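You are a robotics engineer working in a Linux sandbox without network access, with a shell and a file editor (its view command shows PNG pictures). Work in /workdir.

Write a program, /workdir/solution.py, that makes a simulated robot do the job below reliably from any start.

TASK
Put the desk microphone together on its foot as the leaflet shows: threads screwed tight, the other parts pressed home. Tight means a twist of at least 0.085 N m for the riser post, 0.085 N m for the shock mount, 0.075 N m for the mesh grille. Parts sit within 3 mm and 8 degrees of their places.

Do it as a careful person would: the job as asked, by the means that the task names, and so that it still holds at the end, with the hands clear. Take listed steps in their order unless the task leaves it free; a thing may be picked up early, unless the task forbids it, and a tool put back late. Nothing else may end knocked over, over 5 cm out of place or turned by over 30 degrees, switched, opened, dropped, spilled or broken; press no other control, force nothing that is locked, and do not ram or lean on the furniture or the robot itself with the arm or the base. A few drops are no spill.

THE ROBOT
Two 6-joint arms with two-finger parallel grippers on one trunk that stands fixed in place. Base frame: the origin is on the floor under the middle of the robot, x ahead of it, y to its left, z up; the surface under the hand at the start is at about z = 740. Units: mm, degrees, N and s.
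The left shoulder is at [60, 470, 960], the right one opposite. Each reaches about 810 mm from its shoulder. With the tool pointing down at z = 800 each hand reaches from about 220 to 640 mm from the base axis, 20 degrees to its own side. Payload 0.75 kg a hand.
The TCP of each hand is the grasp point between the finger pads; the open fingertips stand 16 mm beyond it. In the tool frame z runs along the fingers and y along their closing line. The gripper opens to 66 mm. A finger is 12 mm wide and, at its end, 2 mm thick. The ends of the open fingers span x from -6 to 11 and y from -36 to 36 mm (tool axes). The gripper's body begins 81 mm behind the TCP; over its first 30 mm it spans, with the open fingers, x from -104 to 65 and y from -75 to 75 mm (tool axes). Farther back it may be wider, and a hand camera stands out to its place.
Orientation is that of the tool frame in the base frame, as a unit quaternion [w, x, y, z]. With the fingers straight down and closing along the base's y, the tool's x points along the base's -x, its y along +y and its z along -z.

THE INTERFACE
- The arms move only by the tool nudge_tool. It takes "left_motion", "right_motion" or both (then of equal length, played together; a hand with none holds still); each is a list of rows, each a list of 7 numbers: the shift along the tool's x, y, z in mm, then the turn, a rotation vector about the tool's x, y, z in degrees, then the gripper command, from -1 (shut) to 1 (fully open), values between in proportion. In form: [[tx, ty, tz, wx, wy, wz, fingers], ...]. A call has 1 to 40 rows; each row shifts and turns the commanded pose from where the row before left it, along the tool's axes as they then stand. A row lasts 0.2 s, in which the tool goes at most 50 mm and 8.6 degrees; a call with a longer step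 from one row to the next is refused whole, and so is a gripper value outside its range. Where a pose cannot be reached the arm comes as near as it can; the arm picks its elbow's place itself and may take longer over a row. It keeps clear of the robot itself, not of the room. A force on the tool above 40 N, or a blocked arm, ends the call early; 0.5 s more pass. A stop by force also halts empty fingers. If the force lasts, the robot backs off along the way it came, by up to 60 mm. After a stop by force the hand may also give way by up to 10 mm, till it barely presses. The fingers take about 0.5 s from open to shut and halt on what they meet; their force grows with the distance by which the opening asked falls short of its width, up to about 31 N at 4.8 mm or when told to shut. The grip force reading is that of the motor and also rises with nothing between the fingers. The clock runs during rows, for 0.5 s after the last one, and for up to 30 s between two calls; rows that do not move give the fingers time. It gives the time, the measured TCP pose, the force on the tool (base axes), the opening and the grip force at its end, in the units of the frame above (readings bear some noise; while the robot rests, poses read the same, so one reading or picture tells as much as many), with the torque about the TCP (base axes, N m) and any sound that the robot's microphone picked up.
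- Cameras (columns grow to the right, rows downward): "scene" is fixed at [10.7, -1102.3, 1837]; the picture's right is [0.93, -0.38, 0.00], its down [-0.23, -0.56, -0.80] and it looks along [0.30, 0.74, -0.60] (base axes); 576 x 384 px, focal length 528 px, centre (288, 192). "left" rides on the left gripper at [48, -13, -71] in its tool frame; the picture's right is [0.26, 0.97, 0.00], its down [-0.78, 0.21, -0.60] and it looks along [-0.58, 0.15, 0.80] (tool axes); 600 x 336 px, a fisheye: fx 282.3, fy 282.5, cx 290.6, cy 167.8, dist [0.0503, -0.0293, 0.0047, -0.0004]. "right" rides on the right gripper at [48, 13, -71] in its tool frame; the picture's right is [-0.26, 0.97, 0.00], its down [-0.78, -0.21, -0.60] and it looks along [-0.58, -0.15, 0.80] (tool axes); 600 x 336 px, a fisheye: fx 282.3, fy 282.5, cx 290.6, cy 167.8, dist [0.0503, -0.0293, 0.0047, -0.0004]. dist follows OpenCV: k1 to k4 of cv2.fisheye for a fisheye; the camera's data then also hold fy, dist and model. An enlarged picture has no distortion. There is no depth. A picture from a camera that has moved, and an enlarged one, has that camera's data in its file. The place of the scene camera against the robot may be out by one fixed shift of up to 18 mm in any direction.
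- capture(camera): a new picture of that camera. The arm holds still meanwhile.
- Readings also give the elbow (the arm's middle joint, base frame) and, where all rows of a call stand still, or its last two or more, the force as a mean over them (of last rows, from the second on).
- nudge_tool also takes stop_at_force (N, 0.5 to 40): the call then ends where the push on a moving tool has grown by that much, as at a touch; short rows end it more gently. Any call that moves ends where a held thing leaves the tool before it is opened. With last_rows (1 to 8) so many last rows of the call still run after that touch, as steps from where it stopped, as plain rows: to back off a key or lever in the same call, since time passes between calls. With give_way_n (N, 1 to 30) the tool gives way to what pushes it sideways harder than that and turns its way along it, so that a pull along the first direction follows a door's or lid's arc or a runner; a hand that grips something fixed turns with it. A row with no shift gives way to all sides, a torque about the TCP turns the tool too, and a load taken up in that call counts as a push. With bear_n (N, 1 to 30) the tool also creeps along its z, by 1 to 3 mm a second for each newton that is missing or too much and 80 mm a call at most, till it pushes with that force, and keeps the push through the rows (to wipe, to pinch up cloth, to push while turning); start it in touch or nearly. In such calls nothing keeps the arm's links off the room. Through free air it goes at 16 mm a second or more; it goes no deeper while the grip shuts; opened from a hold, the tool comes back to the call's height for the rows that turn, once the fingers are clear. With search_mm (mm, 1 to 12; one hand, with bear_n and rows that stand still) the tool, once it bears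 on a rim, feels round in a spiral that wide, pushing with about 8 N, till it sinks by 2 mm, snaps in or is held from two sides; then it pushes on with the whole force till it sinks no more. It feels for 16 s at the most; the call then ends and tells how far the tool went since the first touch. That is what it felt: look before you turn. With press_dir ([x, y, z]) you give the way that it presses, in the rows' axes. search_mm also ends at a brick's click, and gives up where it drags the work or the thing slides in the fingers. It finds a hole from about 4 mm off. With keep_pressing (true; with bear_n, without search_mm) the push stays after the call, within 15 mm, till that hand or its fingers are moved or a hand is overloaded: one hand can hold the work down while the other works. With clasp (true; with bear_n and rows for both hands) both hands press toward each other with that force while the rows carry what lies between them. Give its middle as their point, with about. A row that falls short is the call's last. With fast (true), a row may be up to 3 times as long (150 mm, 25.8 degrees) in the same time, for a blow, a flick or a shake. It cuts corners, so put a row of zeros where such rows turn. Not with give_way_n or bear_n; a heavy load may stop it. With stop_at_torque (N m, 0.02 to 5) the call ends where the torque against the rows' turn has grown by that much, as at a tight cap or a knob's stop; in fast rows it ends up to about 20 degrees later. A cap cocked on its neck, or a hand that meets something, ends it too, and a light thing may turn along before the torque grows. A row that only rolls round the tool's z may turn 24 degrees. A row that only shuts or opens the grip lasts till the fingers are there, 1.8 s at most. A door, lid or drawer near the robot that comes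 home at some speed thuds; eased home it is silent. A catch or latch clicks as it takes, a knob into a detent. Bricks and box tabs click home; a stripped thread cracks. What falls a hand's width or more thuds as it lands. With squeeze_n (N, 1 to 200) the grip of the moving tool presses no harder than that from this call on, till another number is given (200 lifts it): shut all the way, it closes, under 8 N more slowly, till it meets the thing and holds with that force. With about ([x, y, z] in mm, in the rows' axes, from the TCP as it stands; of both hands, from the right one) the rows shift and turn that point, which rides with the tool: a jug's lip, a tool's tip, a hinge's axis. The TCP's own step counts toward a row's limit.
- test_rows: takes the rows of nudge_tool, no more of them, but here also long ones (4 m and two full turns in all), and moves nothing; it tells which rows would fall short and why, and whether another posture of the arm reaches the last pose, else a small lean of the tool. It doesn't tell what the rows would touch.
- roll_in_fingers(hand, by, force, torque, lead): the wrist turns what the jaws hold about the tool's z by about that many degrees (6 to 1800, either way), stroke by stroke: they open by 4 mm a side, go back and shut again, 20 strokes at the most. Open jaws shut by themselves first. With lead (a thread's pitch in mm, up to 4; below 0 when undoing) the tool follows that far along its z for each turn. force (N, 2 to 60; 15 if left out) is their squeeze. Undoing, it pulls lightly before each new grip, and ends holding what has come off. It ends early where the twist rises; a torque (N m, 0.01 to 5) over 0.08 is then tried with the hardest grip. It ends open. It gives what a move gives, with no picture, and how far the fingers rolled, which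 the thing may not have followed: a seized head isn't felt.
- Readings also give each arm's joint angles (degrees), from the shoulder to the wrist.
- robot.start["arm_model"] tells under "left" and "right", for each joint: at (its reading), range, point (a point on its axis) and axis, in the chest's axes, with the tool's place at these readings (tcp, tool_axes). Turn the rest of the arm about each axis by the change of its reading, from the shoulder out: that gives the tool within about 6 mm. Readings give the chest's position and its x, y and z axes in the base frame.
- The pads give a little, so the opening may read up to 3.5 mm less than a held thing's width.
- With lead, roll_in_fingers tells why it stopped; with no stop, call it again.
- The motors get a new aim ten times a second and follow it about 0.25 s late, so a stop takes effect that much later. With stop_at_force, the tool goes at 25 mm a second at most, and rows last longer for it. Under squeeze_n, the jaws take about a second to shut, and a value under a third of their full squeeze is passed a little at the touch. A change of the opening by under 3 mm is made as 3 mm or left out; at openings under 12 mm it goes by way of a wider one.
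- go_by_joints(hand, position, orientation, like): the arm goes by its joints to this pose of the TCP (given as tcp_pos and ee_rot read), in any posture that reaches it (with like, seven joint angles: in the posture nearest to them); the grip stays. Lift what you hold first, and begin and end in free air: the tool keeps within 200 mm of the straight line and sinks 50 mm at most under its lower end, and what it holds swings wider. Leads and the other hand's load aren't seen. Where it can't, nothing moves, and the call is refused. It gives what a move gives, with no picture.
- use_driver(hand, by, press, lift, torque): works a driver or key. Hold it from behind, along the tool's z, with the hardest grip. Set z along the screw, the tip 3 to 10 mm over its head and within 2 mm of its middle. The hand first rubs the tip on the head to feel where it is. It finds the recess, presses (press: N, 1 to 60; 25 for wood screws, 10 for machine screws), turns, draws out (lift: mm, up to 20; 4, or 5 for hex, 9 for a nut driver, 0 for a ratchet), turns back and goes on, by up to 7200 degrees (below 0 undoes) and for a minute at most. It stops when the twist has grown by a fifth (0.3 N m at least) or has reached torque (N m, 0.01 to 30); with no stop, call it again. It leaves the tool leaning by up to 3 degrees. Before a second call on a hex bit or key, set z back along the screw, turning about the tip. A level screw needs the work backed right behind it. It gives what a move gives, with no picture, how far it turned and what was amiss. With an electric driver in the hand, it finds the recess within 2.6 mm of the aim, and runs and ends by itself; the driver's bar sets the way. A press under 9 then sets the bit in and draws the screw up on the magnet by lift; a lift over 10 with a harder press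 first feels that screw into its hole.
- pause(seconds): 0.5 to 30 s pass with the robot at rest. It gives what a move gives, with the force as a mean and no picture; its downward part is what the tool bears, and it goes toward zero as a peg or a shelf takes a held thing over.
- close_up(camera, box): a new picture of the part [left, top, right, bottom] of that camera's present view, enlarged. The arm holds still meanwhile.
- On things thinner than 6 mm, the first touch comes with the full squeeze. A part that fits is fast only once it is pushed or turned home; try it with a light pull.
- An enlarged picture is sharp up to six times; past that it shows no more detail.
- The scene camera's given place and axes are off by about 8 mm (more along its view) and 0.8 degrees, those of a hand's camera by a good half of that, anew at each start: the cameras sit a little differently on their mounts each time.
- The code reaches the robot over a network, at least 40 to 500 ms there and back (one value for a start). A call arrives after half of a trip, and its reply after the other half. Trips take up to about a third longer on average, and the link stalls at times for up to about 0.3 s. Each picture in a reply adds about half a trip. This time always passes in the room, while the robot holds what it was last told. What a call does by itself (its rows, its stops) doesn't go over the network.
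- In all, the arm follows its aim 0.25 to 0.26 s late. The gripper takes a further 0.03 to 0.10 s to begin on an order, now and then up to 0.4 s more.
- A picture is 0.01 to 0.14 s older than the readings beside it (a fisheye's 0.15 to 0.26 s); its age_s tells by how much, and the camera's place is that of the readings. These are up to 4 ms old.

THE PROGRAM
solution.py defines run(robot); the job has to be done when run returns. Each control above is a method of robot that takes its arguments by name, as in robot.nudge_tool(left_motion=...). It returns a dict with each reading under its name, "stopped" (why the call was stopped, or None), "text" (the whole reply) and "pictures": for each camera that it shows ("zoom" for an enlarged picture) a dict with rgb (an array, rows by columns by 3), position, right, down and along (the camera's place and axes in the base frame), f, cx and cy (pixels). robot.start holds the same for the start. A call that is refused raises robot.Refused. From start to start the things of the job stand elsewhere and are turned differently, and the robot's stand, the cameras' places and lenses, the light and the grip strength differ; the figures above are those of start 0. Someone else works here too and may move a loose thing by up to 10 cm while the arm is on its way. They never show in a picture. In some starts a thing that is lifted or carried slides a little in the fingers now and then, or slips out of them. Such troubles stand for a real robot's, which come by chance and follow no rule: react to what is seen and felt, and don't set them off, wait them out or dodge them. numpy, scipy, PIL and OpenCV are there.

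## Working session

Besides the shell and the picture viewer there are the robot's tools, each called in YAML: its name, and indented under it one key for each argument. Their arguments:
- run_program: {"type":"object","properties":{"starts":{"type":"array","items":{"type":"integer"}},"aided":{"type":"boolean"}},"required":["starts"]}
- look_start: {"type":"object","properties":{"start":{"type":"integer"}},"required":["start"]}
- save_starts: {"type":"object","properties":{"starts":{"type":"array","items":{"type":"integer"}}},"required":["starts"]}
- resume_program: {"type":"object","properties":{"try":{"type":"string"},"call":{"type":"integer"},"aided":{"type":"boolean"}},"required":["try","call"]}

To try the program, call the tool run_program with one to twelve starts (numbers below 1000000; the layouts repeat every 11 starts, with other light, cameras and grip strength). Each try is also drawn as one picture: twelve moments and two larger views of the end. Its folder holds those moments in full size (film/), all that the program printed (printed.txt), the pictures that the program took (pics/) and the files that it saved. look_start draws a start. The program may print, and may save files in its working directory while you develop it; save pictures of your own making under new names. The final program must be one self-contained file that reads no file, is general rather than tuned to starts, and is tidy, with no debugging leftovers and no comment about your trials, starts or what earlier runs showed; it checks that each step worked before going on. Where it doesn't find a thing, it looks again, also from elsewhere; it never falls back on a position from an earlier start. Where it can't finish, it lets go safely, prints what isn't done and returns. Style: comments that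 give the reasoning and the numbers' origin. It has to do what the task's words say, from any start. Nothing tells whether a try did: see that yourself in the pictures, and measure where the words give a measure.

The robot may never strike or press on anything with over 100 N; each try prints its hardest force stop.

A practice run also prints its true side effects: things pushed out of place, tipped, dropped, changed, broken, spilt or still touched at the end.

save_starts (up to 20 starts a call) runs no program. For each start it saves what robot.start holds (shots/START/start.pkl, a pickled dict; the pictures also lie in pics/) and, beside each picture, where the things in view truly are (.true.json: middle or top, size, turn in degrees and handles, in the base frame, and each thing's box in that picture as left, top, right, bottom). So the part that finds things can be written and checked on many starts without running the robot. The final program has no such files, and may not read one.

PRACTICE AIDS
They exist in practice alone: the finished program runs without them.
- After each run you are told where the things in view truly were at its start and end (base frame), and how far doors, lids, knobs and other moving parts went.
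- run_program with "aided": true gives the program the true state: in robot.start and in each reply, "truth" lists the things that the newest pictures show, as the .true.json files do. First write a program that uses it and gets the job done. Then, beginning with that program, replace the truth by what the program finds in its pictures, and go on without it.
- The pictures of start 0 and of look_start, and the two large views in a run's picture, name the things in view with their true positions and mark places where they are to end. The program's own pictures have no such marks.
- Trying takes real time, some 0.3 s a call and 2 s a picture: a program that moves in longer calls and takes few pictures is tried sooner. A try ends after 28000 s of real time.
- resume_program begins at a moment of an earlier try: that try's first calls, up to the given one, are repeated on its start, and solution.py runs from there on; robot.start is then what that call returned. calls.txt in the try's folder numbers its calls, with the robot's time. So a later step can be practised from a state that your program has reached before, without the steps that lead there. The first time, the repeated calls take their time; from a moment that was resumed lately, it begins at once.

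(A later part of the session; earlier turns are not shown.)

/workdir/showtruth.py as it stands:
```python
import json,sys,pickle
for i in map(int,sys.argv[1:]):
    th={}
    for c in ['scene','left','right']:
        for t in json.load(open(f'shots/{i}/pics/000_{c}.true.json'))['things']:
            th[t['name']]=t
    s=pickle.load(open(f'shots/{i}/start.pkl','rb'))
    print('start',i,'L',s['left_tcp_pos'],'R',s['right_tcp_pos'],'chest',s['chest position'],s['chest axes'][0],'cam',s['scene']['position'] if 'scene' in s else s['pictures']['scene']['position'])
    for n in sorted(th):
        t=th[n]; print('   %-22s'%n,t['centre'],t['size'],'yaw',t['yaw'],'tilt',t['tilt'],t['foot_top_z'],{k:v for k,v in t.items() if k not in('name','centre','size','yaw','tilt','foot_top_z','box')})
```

```bash
cd /workdir && cat src/e_fit.py src/f_parts.py src/h_plan.py
```

```text
def find_edges(view, pixels, across, reach, scale):
    """Edges in the picture across the expected lines: their offsets in pixels, and how clear they
    are from 0 to 1. Reach is in mm, scale in pixels per mm."""
    step = max(0.8, reach * scale / 12)
    offsets = step * np.arange(-14, 15)
    along = across[:, ::-1] * [1, -1]
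    spread = max(1.5, 0.6 * scale) * np.linspace(-1.5, 1.5, 4)      # evens out grain and the mesh's holes
    places = pixels[:, None, None] + offsets[:, None, None] * across[:, None, None] + spread[:, None] * along[:, None, None]
    colours = cv2.remap(view.blurred(step), places.reshape(len(pixels), -1, 2).astype(np.float32), None,
                        cv2.INTER_LINEAR, borderMode=cv2.BORDER_REPLICATE).reshape(places.shape[:-1] + (3,)).mean(2)
    change = colours[:, 2:] - colours[:, :-2]
    # Shadows change only the brightness, so a change of hue counts three times as much.
    grey = change.mean(-1, keepdims=True)
    strength = np.sqrt(grey[..., 0] ** 2 + 9 * ((change - grey) ** 2).mean(-1))
    before, here, after = strength[:, :-2], strength[:, 1:-1], strength[:, 2:]
    exact = offsets[2:-2] + step * np.clip((before - after) / (2 * (before + after - 2 * here) - 1e-9), -0.5, 0.5)
    return exact, (here >= before) * (here > after) * here ** 2 / (here ** 2 + 0.12 ** 2)


def match_lines(shape, pose, view, reach):
    """Pairs the shape's lines with edges in a view. Returns the points, the direction in which each
    is measured, its miss in mm, and how well an edge supports it."""
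    eye = view.pose[0]
    points, along = shape.outline((eye - pose[0]) @ pose[1])
    points, along = points @ pose[1].T + pose[0], along @ pose[1].T
    pixels = view.project(points)
    free = view.free(pixels)
    points, along, pixels = points[free], along[free], pixels[free]
    if len(points) < 8:
        return np.zeros((0, 3)), np.zeros((0, 3)), np.zeros(0), np.zeros(0)
    across = unit(view.project(points + along) - pixels)[:, ::-1] * [1, -1]
    way = unit(np.cross(along, points - eye))
    scales = ((view.project(points + way) - pixels) * across).sum(-1)
    scale = np.median(np.abs(scales))
    offsets, clear = find_edges(view, pixels, across, reach, scale)
    weights = clear * np.exp(-0.5 * (offsets / max(0.4 * reach * scale, 0.9)) ** 2)
    miss = (weights ** 2 * offsets).sum(1) / ((weights ** 2).sum(1) + 1e-9) / scales
    return points, way, miss, weights.max(1)


def fit_pose(shape, pose, views, reaches=(6, 4, 3, 2, 1.5, 1, 1), trust=(10.0, 20.0)):
    """Moves a shape till its lines lie on the edges in the views. Trust is how far the first pose
    may be out, in mm and degrees. Returns the pose and the share of its lines that edges support."""
    prior = np.diag(np.repeat(1 / np.square(trust), 3))
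    total = np.zeros(6)
    support = np.zeros(0)
    for reach in reaches:
        middle = pose[0] + pose[1] @ shape.middle
        A, b, support = prior.copy(), -prior @ total, np.zeros(0)
        for view in views:
            points, way, miss, weight = match_lines(shape, pose, view, reach)
            J = np.hstack([way, np.radians(np.cross(points - middle, way))])
            # Errors along a line go together, so a view counts as some 20 measurements. Each is
            # as good as 1/600 of the camera's distance, or as a third of the reach.
            error = np.hypot(norm(middle - view.pose[0]) / 600, reach / 3)
            w = weight * 20 / max(len(points), 60) / error ** 2
            A, b, support = A + J.T @ (J * w[:, None]), b + J.T @ (w * miss), np.r_[support, weight]
        change = np.linalg.solve(A, b)
        total += change
        R = turn(change[3:]) @ pose[1]
        pose = middle + change[:3] - R @ shape.middle, R
    return pose, support.mean() if len(support) else 0.0
# The parts, measured in close pictures of them from several sides.
STUD = [(4.75, 0, 0, "steel"), (4.75, 10, 0, "steel"), (4, 10.2, 0, "steel"), (4, 12, 1, "steel"), (0, 12, 0, "")]


def stud(height):
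    return [(r, height + h, *rest) for r, h, *rest in STUD]


SHAPES = {
    "foot": Shape(
        Lathe((0, 0, 0, "black"), (64, 0, 0, "black"), (65, 1, 0, "black"), (65, 10, 0, "black"), (64.3, 11.3, 0, "black"),
              (62.5, 12, 0, "black"), (12, 12, 1, "black"), (12, 16, 1, "black"), *stud(16)),
        Box((-10.2, 43.2, 12), (10.2, 56.8, 32), "black"), step=4),
    "riser": Shape(
        Lathe((0, 12, 0, "black"), (4.9, 12, 0, "black"), (4.9, 0, 1, "steel"), (10, 0, 1, "steel"), (10, 13, 1, "steel"),
              (10, 40, 1, "steel"), *stud(40)), step=2),
    "mount": Shape(
        Lathe((0, 12, 0, "black"), (4.9, 12, 0, "black"), (4.9, 0, 0, "black"), (12, 0, 1, "black"), (12, 14, 0, "black"),
              (22, 14, 1, "black"), (22, 20, 0, "red"), (25, 26, 0, "black"), (29, 26, 1, "black"), (29, 38, 1, "black"), (26, 38, 1, "black"),
              (26, 27, 0, "red"), (22, 27, 0, "black"), (22, 32, 1, "black"), (19.3, 32, 1, "black"), (19.3, 18, 1, "black"), (0, 18, 0, ""))),
    "body": Shape(
        Lathe((0, 0, 0, "satin"), (17, 0, 1, "satin"), (19, 2, 0, "satin"), (19, 58, 1, "black"), (19, 62, 1, "black"), (16.3, 62, 0, "gold"),
              (16.3, 70, 1, "gold"), (5.7, 70, 1, "black"), (5.7, 60, 0, "black"), (0, 60, 0, ""))),
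    "capsule": Shape(
        Lathe((0, 0, 0, "gold"), (5.3, 0, 1, "gold"), (5.3, 10, 0, "white"), (12, 10, 0, "white"), (13, 11, 0, "white"), (13, 27, 0, "white"), (12, 28, 0, "white"),
              (11, 28, 1, "gold"), (11, 31, 1, "gold"), (0, 31, 0, "")), step=2),
    "grille": Shape(
        Lathe((0, 45, 0, "black"), (17, 35, 0, "black"), (17, 0, 1, "steel"), (20, 0, 1, "steel"), (19.8, 10, 1, "mesh"), (19.7, 36, 0, "mesh"),
              (18.4, 41.8, 0, "mesh"), (14.3, 47.6, 0, "mesh"), (7.4, 50.7, 0, "mesh"), (0, 52, 0, ""))),
    "foam": Shape(
        Lathe((0, 50, 0, "orange"), (19, 40, 0, "orange"), (19, 0, 1, "orange"), (26, 0, 0, "orange"), (27, 2, 0, "orange"), (27, 38, 0, "orange"), (25, 47, 0, "orange"),
              (19, 55, 0, "orange"), (10, 59, 0, "orange"), (0, 60, 0, ""))),
    "filter": Shape(
        Box((-6, -2.3, 0), (6, 2.3, 18), "steel"), Box((-7.4, -6.3, 19), (7.4, 6.3, 53.5), "black", False),
        Lathe((0, 50, 0, "black"), (3.5, 50, 0, "black"), (3.5, 121, 0, "black"), (0, 121, 0, "")),
        Lathe((0, -2, 0, "black"), (33, -2, 0, "black"), (33, -4, 1, "black"), (38, -4, 1, "black"), (38, 4, 1, "black"), (33, 4, 1, "black"),
              (33, 2, 0, "black"), (0, 2, 0, ""), place=(158 * UP, frame(Y, UP))), step=4),
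}
# ---------------------------------------------------------------------------------------------
# Room to move, and grasps
# ---------------------------------------------------------------------------------------------

# The hand behind the fingers as balls (x, y, z, radius) in the tool frame, from side views of it:
# the rail, the wrist, and the block on its back. The camera's ball is added for each hand.
HAND_BALLS = np.array([(x, y, -94, 15) for x in (-12, 16) for y in range(-62, 63, 31)]
                      + [(0, 0, -130, 36), (0, 0, -165, 36), (0, 0, -200, 38), (-50, 0, -118, 20), (-88, 0, -116, 33)], float)
# What stands on the board, in its frame: two pegs and a ring, and the pop filter's two rests.
FIXTURES = [Box((x - a, y - b, 0), (x + a, y + b, h), "wood")
            for x, y, a, b, h in [(-55, 112, 4, 4, 8), (-40, 185, 4, 4, 8), (25, 105, 10, 10, 13), (78, -57, 12, 10, 10), (78, -185, 12, 10, 13)]]
# The robot's platform ends at x = 175 and z = 835; the robot guards it by its uncorrected readings.
PLATFORM = Box((-400, -900, 0), (190, 900, 848), "black")
LEAFLET = BOARD_HALF[0] + 45       # it leans back from at least this far behind the board's middle
PAD = np.array([3.0, 0, 0])        # the pads' middle line lies beside the TCP

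# Where each part is held: heights on it, its width there, and whether it is round there.
HOLDS = {"riser": ((27, 20), 20, True), "mount": ((32,), 58, True), "body": ((45, 35), 38, True),
         "capsule": ((20,), 26, True), "grille": ((25,), 40, True), "foam": ((28,), 54, True),
         "filter": ((38,), 15, False)}


class Bench:
    """What stands where, and how much room that leaves."""

    def __init__(self, board):
        self.board = board
        self.poses = {}

    def on_board(self, points):
        return (points - self.board[0]) @ self.board[1]

    def ground(self, points):
        return np.where(np.all(np.abs(self.on_board(points)[..., :2]) < BOARD_HALF, -1), BOARD_Z, TABLE_Z)

    def distance(self, points, but=()):
        """How far points are from the nearest thing."""
        local = self.on_board(points)
        found = [points[:, 2] - self.ground(points), PLATFORM.distance(points),
                 np.maximum(LEAFLET - local[:, 0], points[:, 2] - 1020)]
        found += [fixture.distance(local) for fixture in FIXTURES]
        for name, (p, R) in self.poses.items():
            shape = SHAPES[name]
            if name not in but and norm(points - p - R @ shape.middle).min() < shape.radius + 80:
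                found.append(shape.distance((points - p) @ R))
        return np.min(found, 0)

    def room(self, arm, q, opening, held=None, but=()):
        """The least gap round the fingers and what they hold, (name, pose in the tool frame), and
        round the rest of the arm, which is modelled more coarsely and has to keep 6 mm more."""
        (p, R), joints, _ = arm.chain(q)
        small = np.vstack(fingers(opening))
        if held:
            shape = SHAPES[held[0]]
            small = np.vstack([small, shape.points[::len(shape.points) // 150] @ held[1][1].T + held[1][0]])
        balls = np.vstack([HAND_BALLS, [54, 15 * arm.sign, -79, 14]])
        points = np.vstack([np.vstack([small, balls[:, :3]]) @ R.T + p, spaced(joints[2], joints[3], 50)])
        radii = np.r_[np.zeros(len(small)), balls[:, 3] + 6, np.full(6, 46.0)]
        return (self.distance(points, but) - radii).min()

    def route(self, arm, goal, held=None):
        """Postures that lead to a goal with 25 mm of room, or near its ends as much as they have.
        Where the direct way is blocked, the arm is raised at the shoulder."""
        room = lambda q: self.room(arm, q, arm.width, held)
        share = np.linspace(0, 1, 25)[1:-1]
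        for first, second in ((0, 0), (12, 12), (25, 25), (40, 40)):
            stops = [arm.q] + [q - lift * np.eye(6)[1] for q, lift in ((arm.q, first), (goal, second)) if lift] + [goal]
            stops = [np.clip(q, JOINT_LOW + arm.offset + 3, JOINT_HIGH + arm.offset - 3) for q in stops]
            if all(min(room(a + k * (b - a)) for k in share) > min(room(a) - 2, room(b) - 2, 25) for a, b in zip(stops, stops[1:])):
                return stops[1:]
        raise Trouble(f"no free way for the {arm.side} arm")

    def travel(self, arm, goal, held=None):
        for stop in self.route(arm, goal, held):
            start = arm.q
            legs = int(np.abs((stop - start) / [50, 50, 60, 100, 90, 130]).max()) + 1      # the robot refuses wide swings
            for k in np.arange(1, legs + 1) / legs:
                arm.jump(start + k * (stop - start))


def awkwardness(q):
    """A cost of a posture: a stretched elbow and a straight or twisted wrist make it less exact."""
    return max(0, 40 - q[2]) / 12 + max(0, 25 - abs(q[4])) / 8 + (q[3] / 90) ** 2 + (q[5] / 170) ** 4 + (q[5] / 200) ** 2


def best_posture(arm, pose):
    return min(arm.postures(pose, spare=8), key=awkwardness, default=None)


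def backed(pose, by):
    """The pose drawn back along its own z."""
    return shifted(pose, -by * pose[1][:, 2])


def hold_pose(slant, side, flip, height, depth):
    """The tool's pose in a part's frame. The tool comes slanted from the part's top toward one of
    its sides; the part's axis passes the pads at a depth beyond the TCP."""
    R = about_z(side) @ about_y(slant) @ TOOL_DOWN @ about_z(180 * flip)
    return height * UP - R @ (PAD * (slant != 0) + depth * UP), R


def opening_for(name):
    return min(OPEN, HOLDS[name][1] + 16)


APPROACH = 60.0                    # how far back along the tool a grasp or a release begins and ends
Plan = collections.namedtuple("Plan", "cost arm pose q")


def grasps(bench, arm, name, slants):
    """Ways to take a part where it lies, the best first."""
    heights, _, is_round = HOLDS[name]
    found = []
    for slant, side, flip in itertools.product(slants, range(0, 360, 12) if is_round else (90, 270), (0, 1)):
        pose = compose(bench.poses[name], hold_pose(slant, side, flip, heights[0], 8))
        q = best_posture(arm, pose) if pose[1][2, 2] < -0.45 else None
        if q is not None:
            # A closing line that isn't level makes one finger touch first and roll the part.
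            found.append((awkwardness(q) + 6 * abs(pose[1][2, 1]) + 2 * (1 + pose[1][2, 2]), slant, side, flip))
    for cost, slant, side, flip in sorted(found):
        for height, depth in itertools.product(heights, (5, 8, 11)):
            pose = compose(bench.poses[name], hold_pose(slant, side, flip, height, depth))
            q = best_posture(arm, pose)
            if q is None or bench.room(arm, q, opening_for(name), but=[name]) < 2:
                continue
            path = arm.line(backed(pose, APPROACH), step=12, start=q)
            if path and all(bench.room(arm, other, opening_for(name)) > 1.5 for other in [q] + path):
                yield Plan(cost, arm, pose, q)
                break


def free_spots(bench, arm, radius, but=()):
    """Flat places on the board or the table with room round them, the best for this arm first."""
    spots = np.array([[x, y, 0.0] for x in range(260, 560, 15) for y in range(-330, 331, 15)])
    spots[:, 2] = bench.ground(spots)
    local = bench.on_board(spots)
    to_edge = np.abs(Box([*-BOARD_HALF, -999], [*BOARD_HALF, 999], "").distance(local))
    to_fixtures = np.min([fixture.distance(local) for fixture in FIXTURES], 0)
    room = np.min([SHAPES[name].distance((spots + 12 * UP - p) @ R) for name, (p, R) in bench.poses.items() if name not in but], 0)
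    reach = norm((spots - arm.shoulder)[:, :2])
    cost = np.abs(reach - 420) / 100 + np.maximum(0, 130 - room) / 25 + np.maximum(0, 330 - spots[:, 0]) / 40
    fit = (room > radius + 20) & (np.minimum(to_edge, to_fixtures) > radius) & (np.abs(reach - 410) < 130)
    return [spots[i] for i in np.argsort(cost) if fit[i]]


def placings(bench, arm, name, held, poses):
    """Ways to put a held part into one of some poses, each with a cost of its own; the best first."""
    found = []
    for cost, pose in poses:
        pose = compose(pose, inverse(held))
        q = best_posture(arm, pose)
        if q is not None:
            found.append(Plan(cost + awkwardness(q), arm, pose, q))
    for plan in sorted(found, key=lambda plan: plan.cost):
        paths = [arm.line(end, start=plan.q) for end in (shifted(plan.pose, 40 * UP), backed(plan.pose, APPROACH))]
        if all(paths) and all(bench.room(arm, q, opening_for(name), but=[name]) > 1 for q in [plan.q, *paths[0], *paths[1]]):
            yield plan


def standing(spot):
    return [(0, (spot, about_z(yaw))) for yaw in range(0, 360, 15)]


def lying(arm, name, held, spot):
    """Poses on its side with the tool as upright as may be, the better the more its top then points
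    to the arm: that is where the hand has to come from to stand it up."""
    shape = SHAPES[name]
    below = held[1][2] * [1, 1, 0]
    flat = frame(X, UP) @ frame(UP, -below).T
    low = ((shape.points - shape.middle) @ flat.T)[:, 2].min()
    poses = [about_z(yaw) @ flat for yaw in range(0, 360, 15)]
    toward = (arm.shoulder - spot) * [1, 1, 0]
    return [(angle_between(R[:, 2], toward) / 30, (spot - low * UP - R @ shape.middle, R))
            for R in poses if angle_between(R[:, 2], toward) < 100]


def viewpoints(bench, arm, at, distance, held=None):
    """Postures from which the hand's camera sees a point, with the way it looks; the best first."""
    # The point is put toward the picture's top, clear of the fingers and of what they hold.
    sight = arm.mount[1] @ unit([0, -0.52 if held else -0.3, 1])
    found = []
    for tilt, side, roll in itertools.product((15, 35, 50, 62), range(0, 360, 30), (-60, 0, 60)):
        look = about_z(side) @ about_y(tilt) @ -UP
        R = about_z(bearing(at - arm.shoulder) + roll) @ TOOL_DOWN
        R = swing(R @ sight, look) @ R
        q = best_posture(arm, (at - look * distance - R @ arm.mount[0], R))
        if q is not None:
            found.append((awkwardness(q) + abs(tilt - 32) / 25 + np.abs(q - arm.q).max() / 150, q, look))
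    for _, q, look in sorted(found, key=lambda item: item[0]):
        if bench.room(arm, q, max(arm.width, arm.opening), held) > 20:
            yield q, look
```

```bash
cd /workdir && cat dev/log.py dev/cached.py dev/e7.py dev/x.py dev/util.py; ls cal runs
```

```text
# ---- development harness (not part of the final program) ----
import pickle, time, traceback
np.set_printoptions(suppress=True, linewidth=200, precision=2)
class Log:
    def __init__(s,robot):
        s.r=robot; s.start=robot.start; s.Refused=robot.Refused; s.log=[('start',{},s.strip(robot.start))]; s.notes=[]; s.npic=0; s.truth={}; s.keep(robot.start)
    def keep(s,r):
        for t in r.get('truth') or []: s.truth[t['name']]=t
        s.t=r.get('time_s',getattr(s,'t',0))
    def strip(s,r):
        o={k:v for k,v in r.items() if k!='pictures'}
        o['pictures']={c:{k:v for k,v in p.items() if k!='rgb'} for c,p in r.get('pictures',{}).items()}
        return o
    def __getattr__(s,n):
        f=getattr(s.r,n)
        def g(**kw):
            r=f(**kw); s.log.append((n,kw,s.strip(r))); s.keep(r)
            if n=='close_up': r['pictures']['zoom']['n']=s.npic; s.npic+=1
            return r
        return g
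    def save(s): pickle.dump(s.log,open('log.pkl','wb')); pickle.dump(VIEWS,open('views.pkl','wb'))
VIEWS=[]
_vi=View.__init__
def _view_init(self,picture,pose,arm=None):
    _vi(self,picture,pose,arm); self.n=picture.get('n')
    VIEWS.append(dict(n=self.n,pose=pose,side=arm and arm.side,reading=arm and arm.reading,opening=arm and arm.width,cal=arm and (arm.offset.copy(),arm.shift.copy(),arm.mount)))
View.__init__=_view_init
def cached(robot):
    import os
    key=np.array(robot.start['left_tcp_pos'])
    s=min(range(11),key=lambda i:norm(np.array(pickle.load(open(f'/workdir/shots/{i}/start.pkl','rb'))['left_tcp_pos'])-key))
    board,cal=pickle.load(open(f'/workdir/cal/{s}.pkl','rb'))
    arms=[Arm(robot,'left'),Arm(robot,'right')]
    for a,c in zip(arms,cal): a.offset,a.shift,a.mount=c
    for a in arms: a.jump(PARKED)
    return arms,board
TN={'foot':'stand foot','riser':'riser post','mount':'shock mount','body':'microphone body','capsule':'microphone capsule','grille':'mesh grille','foam':'foam windscreen','filter':'pop filter'}
LOGF=open('dbg.txt','w')
def say(*a): print(*a,file=LOGF,flush=True)
def tr(robot,n): t=robot.truth[TN[n]]; return t['centre'],t['yaw'],t['tilt']
def guess(robot,board,n):
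    t=robot.truth[TN[n]]; off=np.r_[board[0][:2]-robot.truth['beige project board']['centre'][:2],0]
    R=about_z(t['yaw']+(180 if n=='foot' else 0))
    if t['tilt']>45: R=R@turn([90,0,0])
    return np.array(t['centre'])+off-R@SHAPES[n].middle,R
def measure(a,B,n,yaws=(0,),held=None,d=165):
    sh=SHAPES[n]; p,R=B.poses[n]; at=p+R@sh.middle; V=[]; looks=[]
    for q,look in viewpoints(B,a,at,d+(30 if n=='foot' else 0),held):
        if any(angle_between(look,o)<45 for o in looks): continue
        looks.append(look); B.travel(a,q,held); a.wait(1); V.append(a.look(at,sh.radius+15))
        if len(V)==2: break
    B.poses[n],s=max((fit_pose(sh,(at-about_z(y)@R@sh.middle,about_z(y)@R),V) for y in yaws),key=lambda r:r[1]); say('measure',n,len(V),B.poses[n][0],B.poses[n][1][:,2],round(s,2)); return V
def take(B,plan,n):
    a,g=plan.arm,plan.pose
    B.travel(a,a.nearest(backed(g,60),plan.q)); a.grip(opening_for(n)); a.move(backed(g,22),step=10); say('settle',a.settle(backed(g,22))); a.move(g,step=6); say('at',g[0]-a.pose[0],a.force)
    say('width',a.grip(0),a.force); held=compose(inverse(a.pose),B.poses.pop(n))
    a.move(shifted(g,[0,0,40]),step=10,free=False); return inhand(a,n,held)
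def inhand(a,n,held):
    sh=SHAPES[n]; P=compose(a.pose,held); a.wait(1); v=a.look(P[0]+P[1]@sh.middle,sh.radius+10)
    P,s=fit_pose(sh,compose(a.pose,held),[v],(4,3,2,1.5,1,1),(2,5)); h2=compose(inverse(a.pose),P); say('inhand',held[0],held[1][:,2],'->',h2[0],h2[1][:,2],round(s,2),a.width); return h2
def put(B,plan,n,held):
    a,g=plan.arm,plan.pose
    B.travel(a,a.nearest(shifted(g,40*UP),plan.q),(n,held)); a.move(shifted(g,[0,0,8]),step=8); a.settle(shifted(g,[0,0,8]),held[0],2); a.move(shifted(g,[0,0,-1.5]),step=3,free=False); say('down',g[0]-a.pose[0],a.force)
    B.poses[n]=compose(a.pose,held); a.grip(opening_for(n)); a.move(backed(g,60),step=10)
def fetch(B,a,n,yaws=(0,)):
    for k in range(4):
        measure(a,B,n,yaws); yaws=(0,); t0=time.time()
        plan=next(grasps(B,a,n,[0]),None)
        if plan: say('axial',plan.q); return take(B,plan,n)
        spots=free_spots(B,a,40,[n])[:1]
        for plan in grasps(B,a,n,[20,30,42,46,50,54,58,65]):
            h=compose(inverse(plan.pose),B.poses[n])
            if next(placings(B,a,n,h,standing(spots[0])),None): kind='stand'; break
        else: plan=next(grasps(B,a,n,range(60,140,10))); kind='lay'
        say(kind,plan.q,spots[0],round(time.time()-t0,1)); h=take(B,plan,n)
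        plan=next(placings(B,a,n,h,standing(spots[0]) if kind=='stand' else lying(a,n,h,spots[0]))); put(B,plan,n,h); say(tr(a.robot,n))
def rep(a,r,ref):
    a.take(r); say('  >',[l for l in r['text'].split('\n') if not l.startswith(('left_','right_','chest','time','truth'))][:3],r['stopped'],'pos',a.pose[0]+a.pose[1]@ref[1]-ref[0],'F',a.force,'w',a.width)
def present(a,B,n,held,seat,entry):
    plan=next(placings(B,a,n,held,standing(seat+entry*UP))); g=plan.pose
    B.travel(a,a.nearest(shifted(g,40*UP),plan.q),(n,held)); a.move(shifted(g,[0,0,4]),step=6); say('hover',a.settle(shifted(g,[0,0,4]),held[0]),a.q)
    return g
def bear(a,ref,rows=3,**kw):
    r=a.robot.nudge_tool(**{a.side+'_motion':[[0,0,0,0,0,0,2*a.opening/OPEN-1]]*rows},**kw); rep(a,r,ref); return r
def state_save(robot,tag,arms,B,**kw):
    pickle.dump(([{k:v for k,v in a.__dict__.items() if k!='robot'} for a in arms],B.board,B.poses,robot.truth,{k:v for k,v in robot.start.items()},kw),open(f'state_{tag}.pkl','wb')); say('STATE',tag,len(robot.log)-1)
def state_load(robot,f):
    A,board,poses,truth,start,kw=pickle.load(open(f,'rb')); robot.start=start; robot.truth={**truth,**robot.truth}; arms=[]
    for d in A: a=Arm.__new__(Arm); a.__dict__.update(d); a.robot=robot; arms.append(a)
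    B=Bench(board); B.poses=poses; return arms,B,kw
def watch(B,o,at,d=190):
    for q,look in viewpoints(B,o,at,d):
        if look[2]>-0.5 and look@unit((at-o.shoulder)*[1,1,0])>0.7: B.travel(o,q); return
    say('no watch')
def key(robot): return '_'.join('%.1f'%v for v in robot.start['pictures']['scene']['position'])
def run(robot):
    robot=Log(robot)
    try:
        arms=[Arm(robot,'left'),Arm(robot,'right')]
        pic=robot.start['pictures']['scene']; b0=find_board(View(pic,camera_pose(pic)))
        for a in arms: a.jump(PARKED)
        pic=robot.capture(camera='scene')['pictures']['scene']; board=find_board(View(pic,camera_pose(pic))); say('rough',b0 and b0[0],board and board[0],robot.truth['beige project board']['centre'])
        board=b0 or board
        boards=[]; VV=[]
        for a in arms:
            views=[]
            for q in survey_postures(a,board):
                a.jump(q); a.wait(2); views.append(a.look())
            a.jump(PARKED); b,n=calibrate(a,views,board); boards.append(b); say(a.side,len(views),n,b[0],a.offset); VV+=views
        board=join_arms(arms,boards); say('board',board[0],[a.shift for a in arms])
        pickle.dump((board,[(a.offset,a.shift,a.mount) for a in arms]),open(f'/workdir/cal/{key(robot)}.pkl','wb')); pickle.dump((board,[(a.offset,a.shift,a.mount) for a in arms]),open('cal.pkl','wb'))
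        for v,n in zip(VV,VIEWS[2:]): a=v.arm; n['pose']=compose(a.forward(v.reading+a.offset),a.mount); n['cal']=(a.offset,a.shift,a.mount)
        B=Bench(board)
        for a in arms:
            for x,y in((-200,280),(-200,70),(-60,70),(60,70),(50,280),(-70,300)):
                at=board[0]+board[1]@[x,-a.sign*y,0]
                for q,look in viewpoints(B,a,at,320):
                    if look[2]<-0.6: B.travel(a,q); a.wait(1); a.look(); break
                else: say('no view',a.side,x,y)
            B.travel(a,PARKED)
    except Exception: traceback.print_exc(file=LOGF)
    finally: robot.save()
import numpy as np, json, glob, pickle, cv2
from PIL import Image
def loadpic(f):
    j=json.load(open(f[:-4]+'.json')); p={k:(np.array(v,float) if isinstance(v,list) else v) for k,v in j.items()}
    p['rgb']=np.array(Image.open(f).convert('RGB')); return p
def run(n): return glob.glob('/workdir/runs/%03d_*'%n)[0]
def log(n): return pickle.load(open(run(n)+'/log.pkl','rb'))
def load_src(*names):
    import builtins
    g={}; exec(''.join(open('/workdir/'+n).read() for n in names),g); return g
class Fake:
    def __init__(s,d):
        s.L=pickle.load(open(d+'/log.pkl','rb')); s.start=s.L[0][2]
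def aim_track(G,d,side):
    """(call index, name, aim joints, read joints, reply, rows)"""
    r=Fake(d); a=G['Arm'](r,side); aim=None; out=[]
    from scipy.spatial.transform import Rotation as Rot
    for i,(n,kw,rep) in enumerate(r.L):
        if n=='go_by_joints' and kw['hand']==side:
            w,x,y,z=kw['orientation']; aim=(np.array(kw['position']),Rot.from_quat([x,y,z,w]).as_matrix()); rows=0
        elif n=='nudge_tool' and side+'_motion' in kw and aim is not None:
            rows=len(kw[side+'_motion'])
            for row in kw[side+'_motion']: aim=(aim[0]+aim[1]@row[:3],aim[1]@G['turn'](row[3:6]))
        else: continue
        a.take(rep); out.append((i,n,a.nearest(aim,a.q),a.q,rep,rows))
    return out
def views(G,d):
    """View objects of a run, with the dev notes"""
    V=pickle.load(open(d+'/views.pkl','rb')); fs=sorted(glob.glob(d+'/pics/*zoom.png'),key=lambda f:int(f.split('/')[-1].split('_')[0])); out=[]
    class A: pass
    for v in V:
        if v['n'] is None: continue
        a=None
        if v['side']: a=A(); a.side=v['side']; a.mount=v['cal'][2]; a.reading=v['reading']; a.width=v['opening']
        w=G['View'](loadpic(fs[v['n']]),v['pose'],a); w.note=v; w.file=fs[v['n']]
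        out.append(w)
    return out
def rectify(v,o,ax,ay,xr,yr,s=4,step=10):
    x,y=np.meshgrid(np.arange(xr[0],xr[1],1/s),np.arange(yr[0],yr[1],1/s))
    px=v.project(o+x[...,None]*ax+y[...,None]*ay).astype(np.float32)
    im=cv2.remap(np.ascontiguousarray(v.rgb[...,::-1]),px,None,cv2.INTER_LINEAR)
    im=(255*(im/255.)**0.6).astype(np.uint8); g=im.copy()
    for a in range(-(-xr[0]//step)*step,xr[1],step):
        u=int((a-xr[0])*s); cv2.line(g,(u,0),(u,g.shape[0]),(0,0,255) if a==0 else (255,200,0),1)
    for a in range(-(-yr[0]//step)*step,yr[1],step):
        u=int((a-yr[0])*s); cv2.line(g,(0,u),(g.shape[1],u),(0,0,255) if a==0 else (255,200,0),1)
    im=cv2.addWeighted(im,0.65,g,0.35,0)
    for a in range(-(-xr[0]//(2*step))*2*step,xr[1],2*step): cv2.putText(im,str(a),(int((a-xr[0])*s),10),0,0.4,(0,0,0))
    for a in range(-(-yr[0]//(2*step))*2*step,yr[1],2*step): cv2.putText(im,str(a),(0,int((a-yr[0])*s)),0,0.4,(0,0,0))
    return im

def overlay(v,items,gamma=0.7,col=(0,255,0),mask=True):
    im=(255*(v.rgb[...,::-1]/255.)**gamma).astype(np.uint8).copy()
    if mask:
        c,_=cv2.findContours(v.hidden,cv2.RETR_LIST,cv2.CHAIN_APPROX_SIMPLE); cv2.drawContours(im,c,-1,(255,0,255),1)
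    for shape,pose in items:
        pts,_=shape.outline((v.pose[0]-pose[0])@pose[1])
        for u in v.project(pts@pose[1].T+pose[0]):
            if abs(u).max()<5000: cv2.circle(im,(int(u[0]*8),int(u[1]*8)),10,col,-1,cv2.LINE_AA,3)
    return im
def sheet(ims,cols,sc=1,f='/workdir/m.png'):
    H=max(i.shape[0] for i in ims); W=max(i.shape[1] for i in ims)
    ims=[cv2.copyMakeBorder(i,0,H-i.shape[0],0,W-i.shape[1],cv2.BORDER_CONSTANT) for i in ims]
    while len(ims)%cols: ims.append(ims[0]*0)
    m=np.vstack([np.hstack(ims[i:i+cols]) for i in range(0,len(ims),cols)])
    cv2.imwrite(f,cv2.resize(m,None,fx=sc,fy=sc,interpolation=cv2.INTER_AREA))
cal:
-164.9_626.6_2173.8.pkl
-78.3_1104.9_1239.6.pkl
1.pkl
171.5_1234.4_1876.8.pkl
231.2_-985.9_1650.4.pkl
268.5_637.0_1307.1.pkl
293.6_-560.1_1375.9.pkl
3.pkl
357.0_733.0_1418.3.pkl
379.8_631.0_1431.2.pkl
438.7_-609.7_1352.8.pkl
451.6_768.2_1343.2.pkl
9.pkl
92.5_-854.8_1674.2.pkl

runs:
002_start6
003_start10
004_start10
005_start10
005_start3
005_start7
006_start3
007_start1
007_start3
007_start9
008_start3
008_start9
009_start3
009_start9
010_start3
011_start3
012_start3
013_start11
013_start12
013_start13
013_start14
013_start15
013_start16
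013_start17
013_start18
013_start19
013_start20
013_start21
```

View /workdir/start0/pics/000_scene.png

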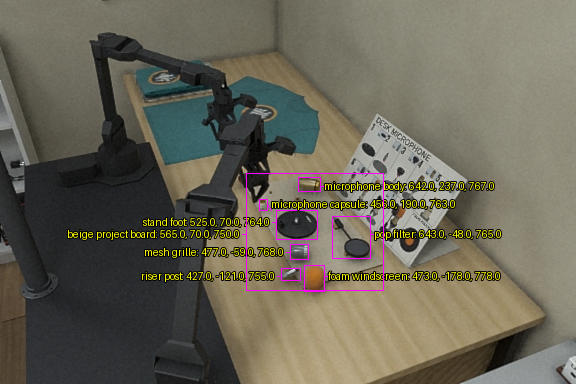

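```bash
cd /workdir && cp dev/x.py dev/x13.py && python3 showtruth.py 3 && cat runs/012_start3/dbg.txt && cat runs/011_start3/dbg.txt; cat runs/012_start3/calls.txt | tail -30
```

```text
start 3 L [384.7, 406.6, 1079.8] R [290.0, -9.1, 1037.9] chest [0.0, -0.0, 959.9] [1.0, 0.0, 0.0] cam [ 212.9 -789.2 1514.4]
   beige project board    [515.0, 126.0, 750.0] [500.0, 250.0, 21.0] yaw -91.0 tilt 0 [740.0, 761.0] {}
   foam windscreen        [505.0, -43.0, 778.0] [54.0, 54.0, 60.0] yaw 19.0 tilt 0 [748.0, 808.0] {}
   mesh grille            [334.0, 19.0, 760.0] [40.0, 40.0, 52.0] yaw -156.0 tilt 90 [734.0, 786.0] {}
   microphone body        [619.0, 302.0, 767.0] [38.0, 38.0, 70.0] yaw 151.0 tilt 90 [748.0, 786.0] {}
   microphone capsule     [503.0, 244.0, 763.0] [26.0, 26.0, 31.0] yaw 85.0 tilt 0 [748.0, 779.0] {}
   pop filter             [591.0, 7.0, 765.0] [76.0, 14.0, 196.0] yaw -1.0 tilt 90 [758.0, 772.0] {}
   riser post             [512.0, 345.0, 758.0] [20.0, 20.0, 52.0] yaw -1.0 tilt 90 [748.0, 768.0] {}
   shock mount            [397.0, 320.0, 767.0] [58.0, 58.0, 38.0] yaw 151.0 tilt 0 [748.0, 786.0] {}
   stand foot             [426.0, 118.0, 764.0] [130.0, 130.0, 32.0] yaw -172.0 tilt 0 [748.0, 780.0] {}
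measure foot 2 [420.81 119.16 747.24] [0.01 0.02 1.  ] 0.47
measure riser 2 [479.21 347.22 757.92] [ 1.   -0.01 -0.01] 0.5
lay [12.76 38.11 91.61  7.82 49.76  7.2 ] [320. 240. 740.] 0.4
settle [ 0.31 -0.1   1.95]
at [ 2.41 -0.32  0.64] [-8.9  2.8  3.7]
width 18.9 [-7.61  2.41  2.77]
inhand [29.31  0.47 10.15] [-1.   -0.01 -0.  ] -> [28.02 -0.83 10.3 ] [-1.    0.01 -0.  ] 0.43 18.9
down [-0.25  0.03  0.96] [-0.2 -1.2  6.5]
([330.0, 240.0, 750.0], 29.0, 90)
measure riser 2 [333.74 216.21 747.93] [-0.5   0.87 -0.01] 0.18
lay [ 41.78  24.95 120.85   0.08  33.62 -18.35] [320. 240. 740.] 3.1
settle [-0.38  0.43  0.34]
at [-0.55  0.35  0.64] [ 2.2 -3.   4.3]
width 18.9 [ 1.13 -1.8   5.88]
Traceback (most recent call last):
  File "solution.py", line 1137, in run
    held=fetch(B,L,'riser',(0,90,180,270)); g=present(L,B,'riser',held,seat,12); ref=(seat,held[0])
  File "solution.py", line 1109, in fetch
    say(kind,plan.q,spots[0],round(time.time()-t0,1)); h=take(B,plan,n)
                                                         ~~~~^^^^^^^^^^
  File "solution.py", line 1091, in take
    a.move(shifted(g,[0,0,40]),step=10,free=False); return inhand(a,n,held)
    ~~~~~~^^^^^^^^^^^^^^^^^^^^^^^^^^^^^^^^^^^^^^^^
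  File "solution.py", line 296, in move
    return self.follow(path, **options)
           ~~~~~~~~~~~^^^^^^^^^^^^^^^^^
  File "solution.py", line 272, in follow
    reply = self.send(aims + aims[-1:] * rest)
  File "solution.py", line 251, in send
    raise Trouble(f"the {self.side} arm was stopped: {reply['stopped'] or 'out of reach'}")
<run_path>.Trouble: the left arm was stopped: stopped in row 6 (left hand): the held thing left the tool; the commanded pose is now the measured one
measure foot 2 [420.87 119.01 747.16] [0.01 0.01 1.  ] 0.51
measure riser 2 [479.15 347.27 758.24] [ 1.   -0.01 -0.01] 0.51
lay [12.75 38.15 91.48  7.83 49.98  7.18] [220.22 135.   740.  ] 0.1
settle [-0.48 -0.22  0.46]
at [-0.35  0.29 -0.78] [2.1 0.  3.2]
width 18.9 [ 3.51 -0.06  5.15]
inhand [30.06  0.44 11.2 ] [-1.    0.01 -0.  ] -> [29.59 -0.75 12.81] [-1.    0.01 -0.01] 0.42 18.9
down [  0.6   -1.67 -34.92] [-1.3  2.1  3.3]
([226.0, 135.0, 750.0], 45.0, 90)
measure riser 2 [234.67 119.1  782.99] [-0.69  0.73  0.01] 0.09
stand [ 75.31  19.6  144.31  41.29 -30.14 -15.75] [220.22 135.   740.  ] 0.1
Traceback (most recent call last):
  File "solution.py", line 321, in jump
    reply = self.robot.go_by_joints(hand=self.side, position=p.tolist(),
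  File "solution.py", line 1042, in g
    r=f(**kw); s.log.append((n,kw,s.strip(r))); s.keep(r)
Refused: it found no way there; nothing moved

During handling of the above exception, another exception occurred:

Traceback (most recent call last):
  File "solution.py", line 1132, in run
    held=fetch(B,L,'riser',(0,90,180,270)); g=present(L,B,'riser',held,seat,12); ref=(seat,held[0])
  File "solution.py", line 1104, in fetch
    say(kind,plan.q,spots[0],round(time.time()-t0,1)); h=take(B,plan,n)
                                                         ~~~~^^^^^^^^^^
  File "solution.py", line 1084, in take
    B.travel(a,a.nearest(backed(g,60),plan.q)); a.grip(opening_for(n)); a.move(backed(g,22),step=10); say('settle',a.settle(backed(g,22))); a.move(g,step=6); say('at',g[0]-a.pose[0],a.force)
    ~~~~~~~~^^^^^^^^^^^^^^^^^^^^^^^^^^^^^^^^^^
  File "solution.py", line 910, in travel
    arm.jump(start + k * (stop - start))
    ~~~~~~~~^^^^^^^^^^^^^^^^^^^^^^^^^^^^
  File "solution.py", line 325, in jump
    raise Trouble(f"the {self.side} arm can't change its posture: {refusal}")
<run_path>.Trouble: the left arm can't change its posture: it found no way there; nothing moved
17 18.4 s go_by_joints
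18 19.8 s nudge_tool
19 21.6 s nudge_tool
20 22.6 s nudge_tool
21 23.6 s nudge_tool
22 25.4 s nudge_tool
23 26.9 s nudge_tool
24 28.9 s nudge_tool
25 29.7 s nudge_tool
26 29.8 s close_up
27 31.0 s go_by_joints
28 32.8 s go_by_joints
29 34.6 s go_by_joints
30 35.7 s go_by_joints
31 37.5 s nudge_tool
32 39.1 s nudge_tool
33 40.5 s nudge_tool
34 42.9 s nudge_tool
35 44.9 s go_by_joints
36 45.7 s nudge_tool
37 45.8 s close_up
38 47.6 s go_by_joints
39 48.4 s nudge_tool
40 48.5 s close_up
41 51.9 s go_by_joints
42 53.1 s nudge_tool
43 54.9 s nudge_tool
44 56.8 s nudge_tool
45 58.1 s nudge_tool
46 60.3 s nudge_tool
```

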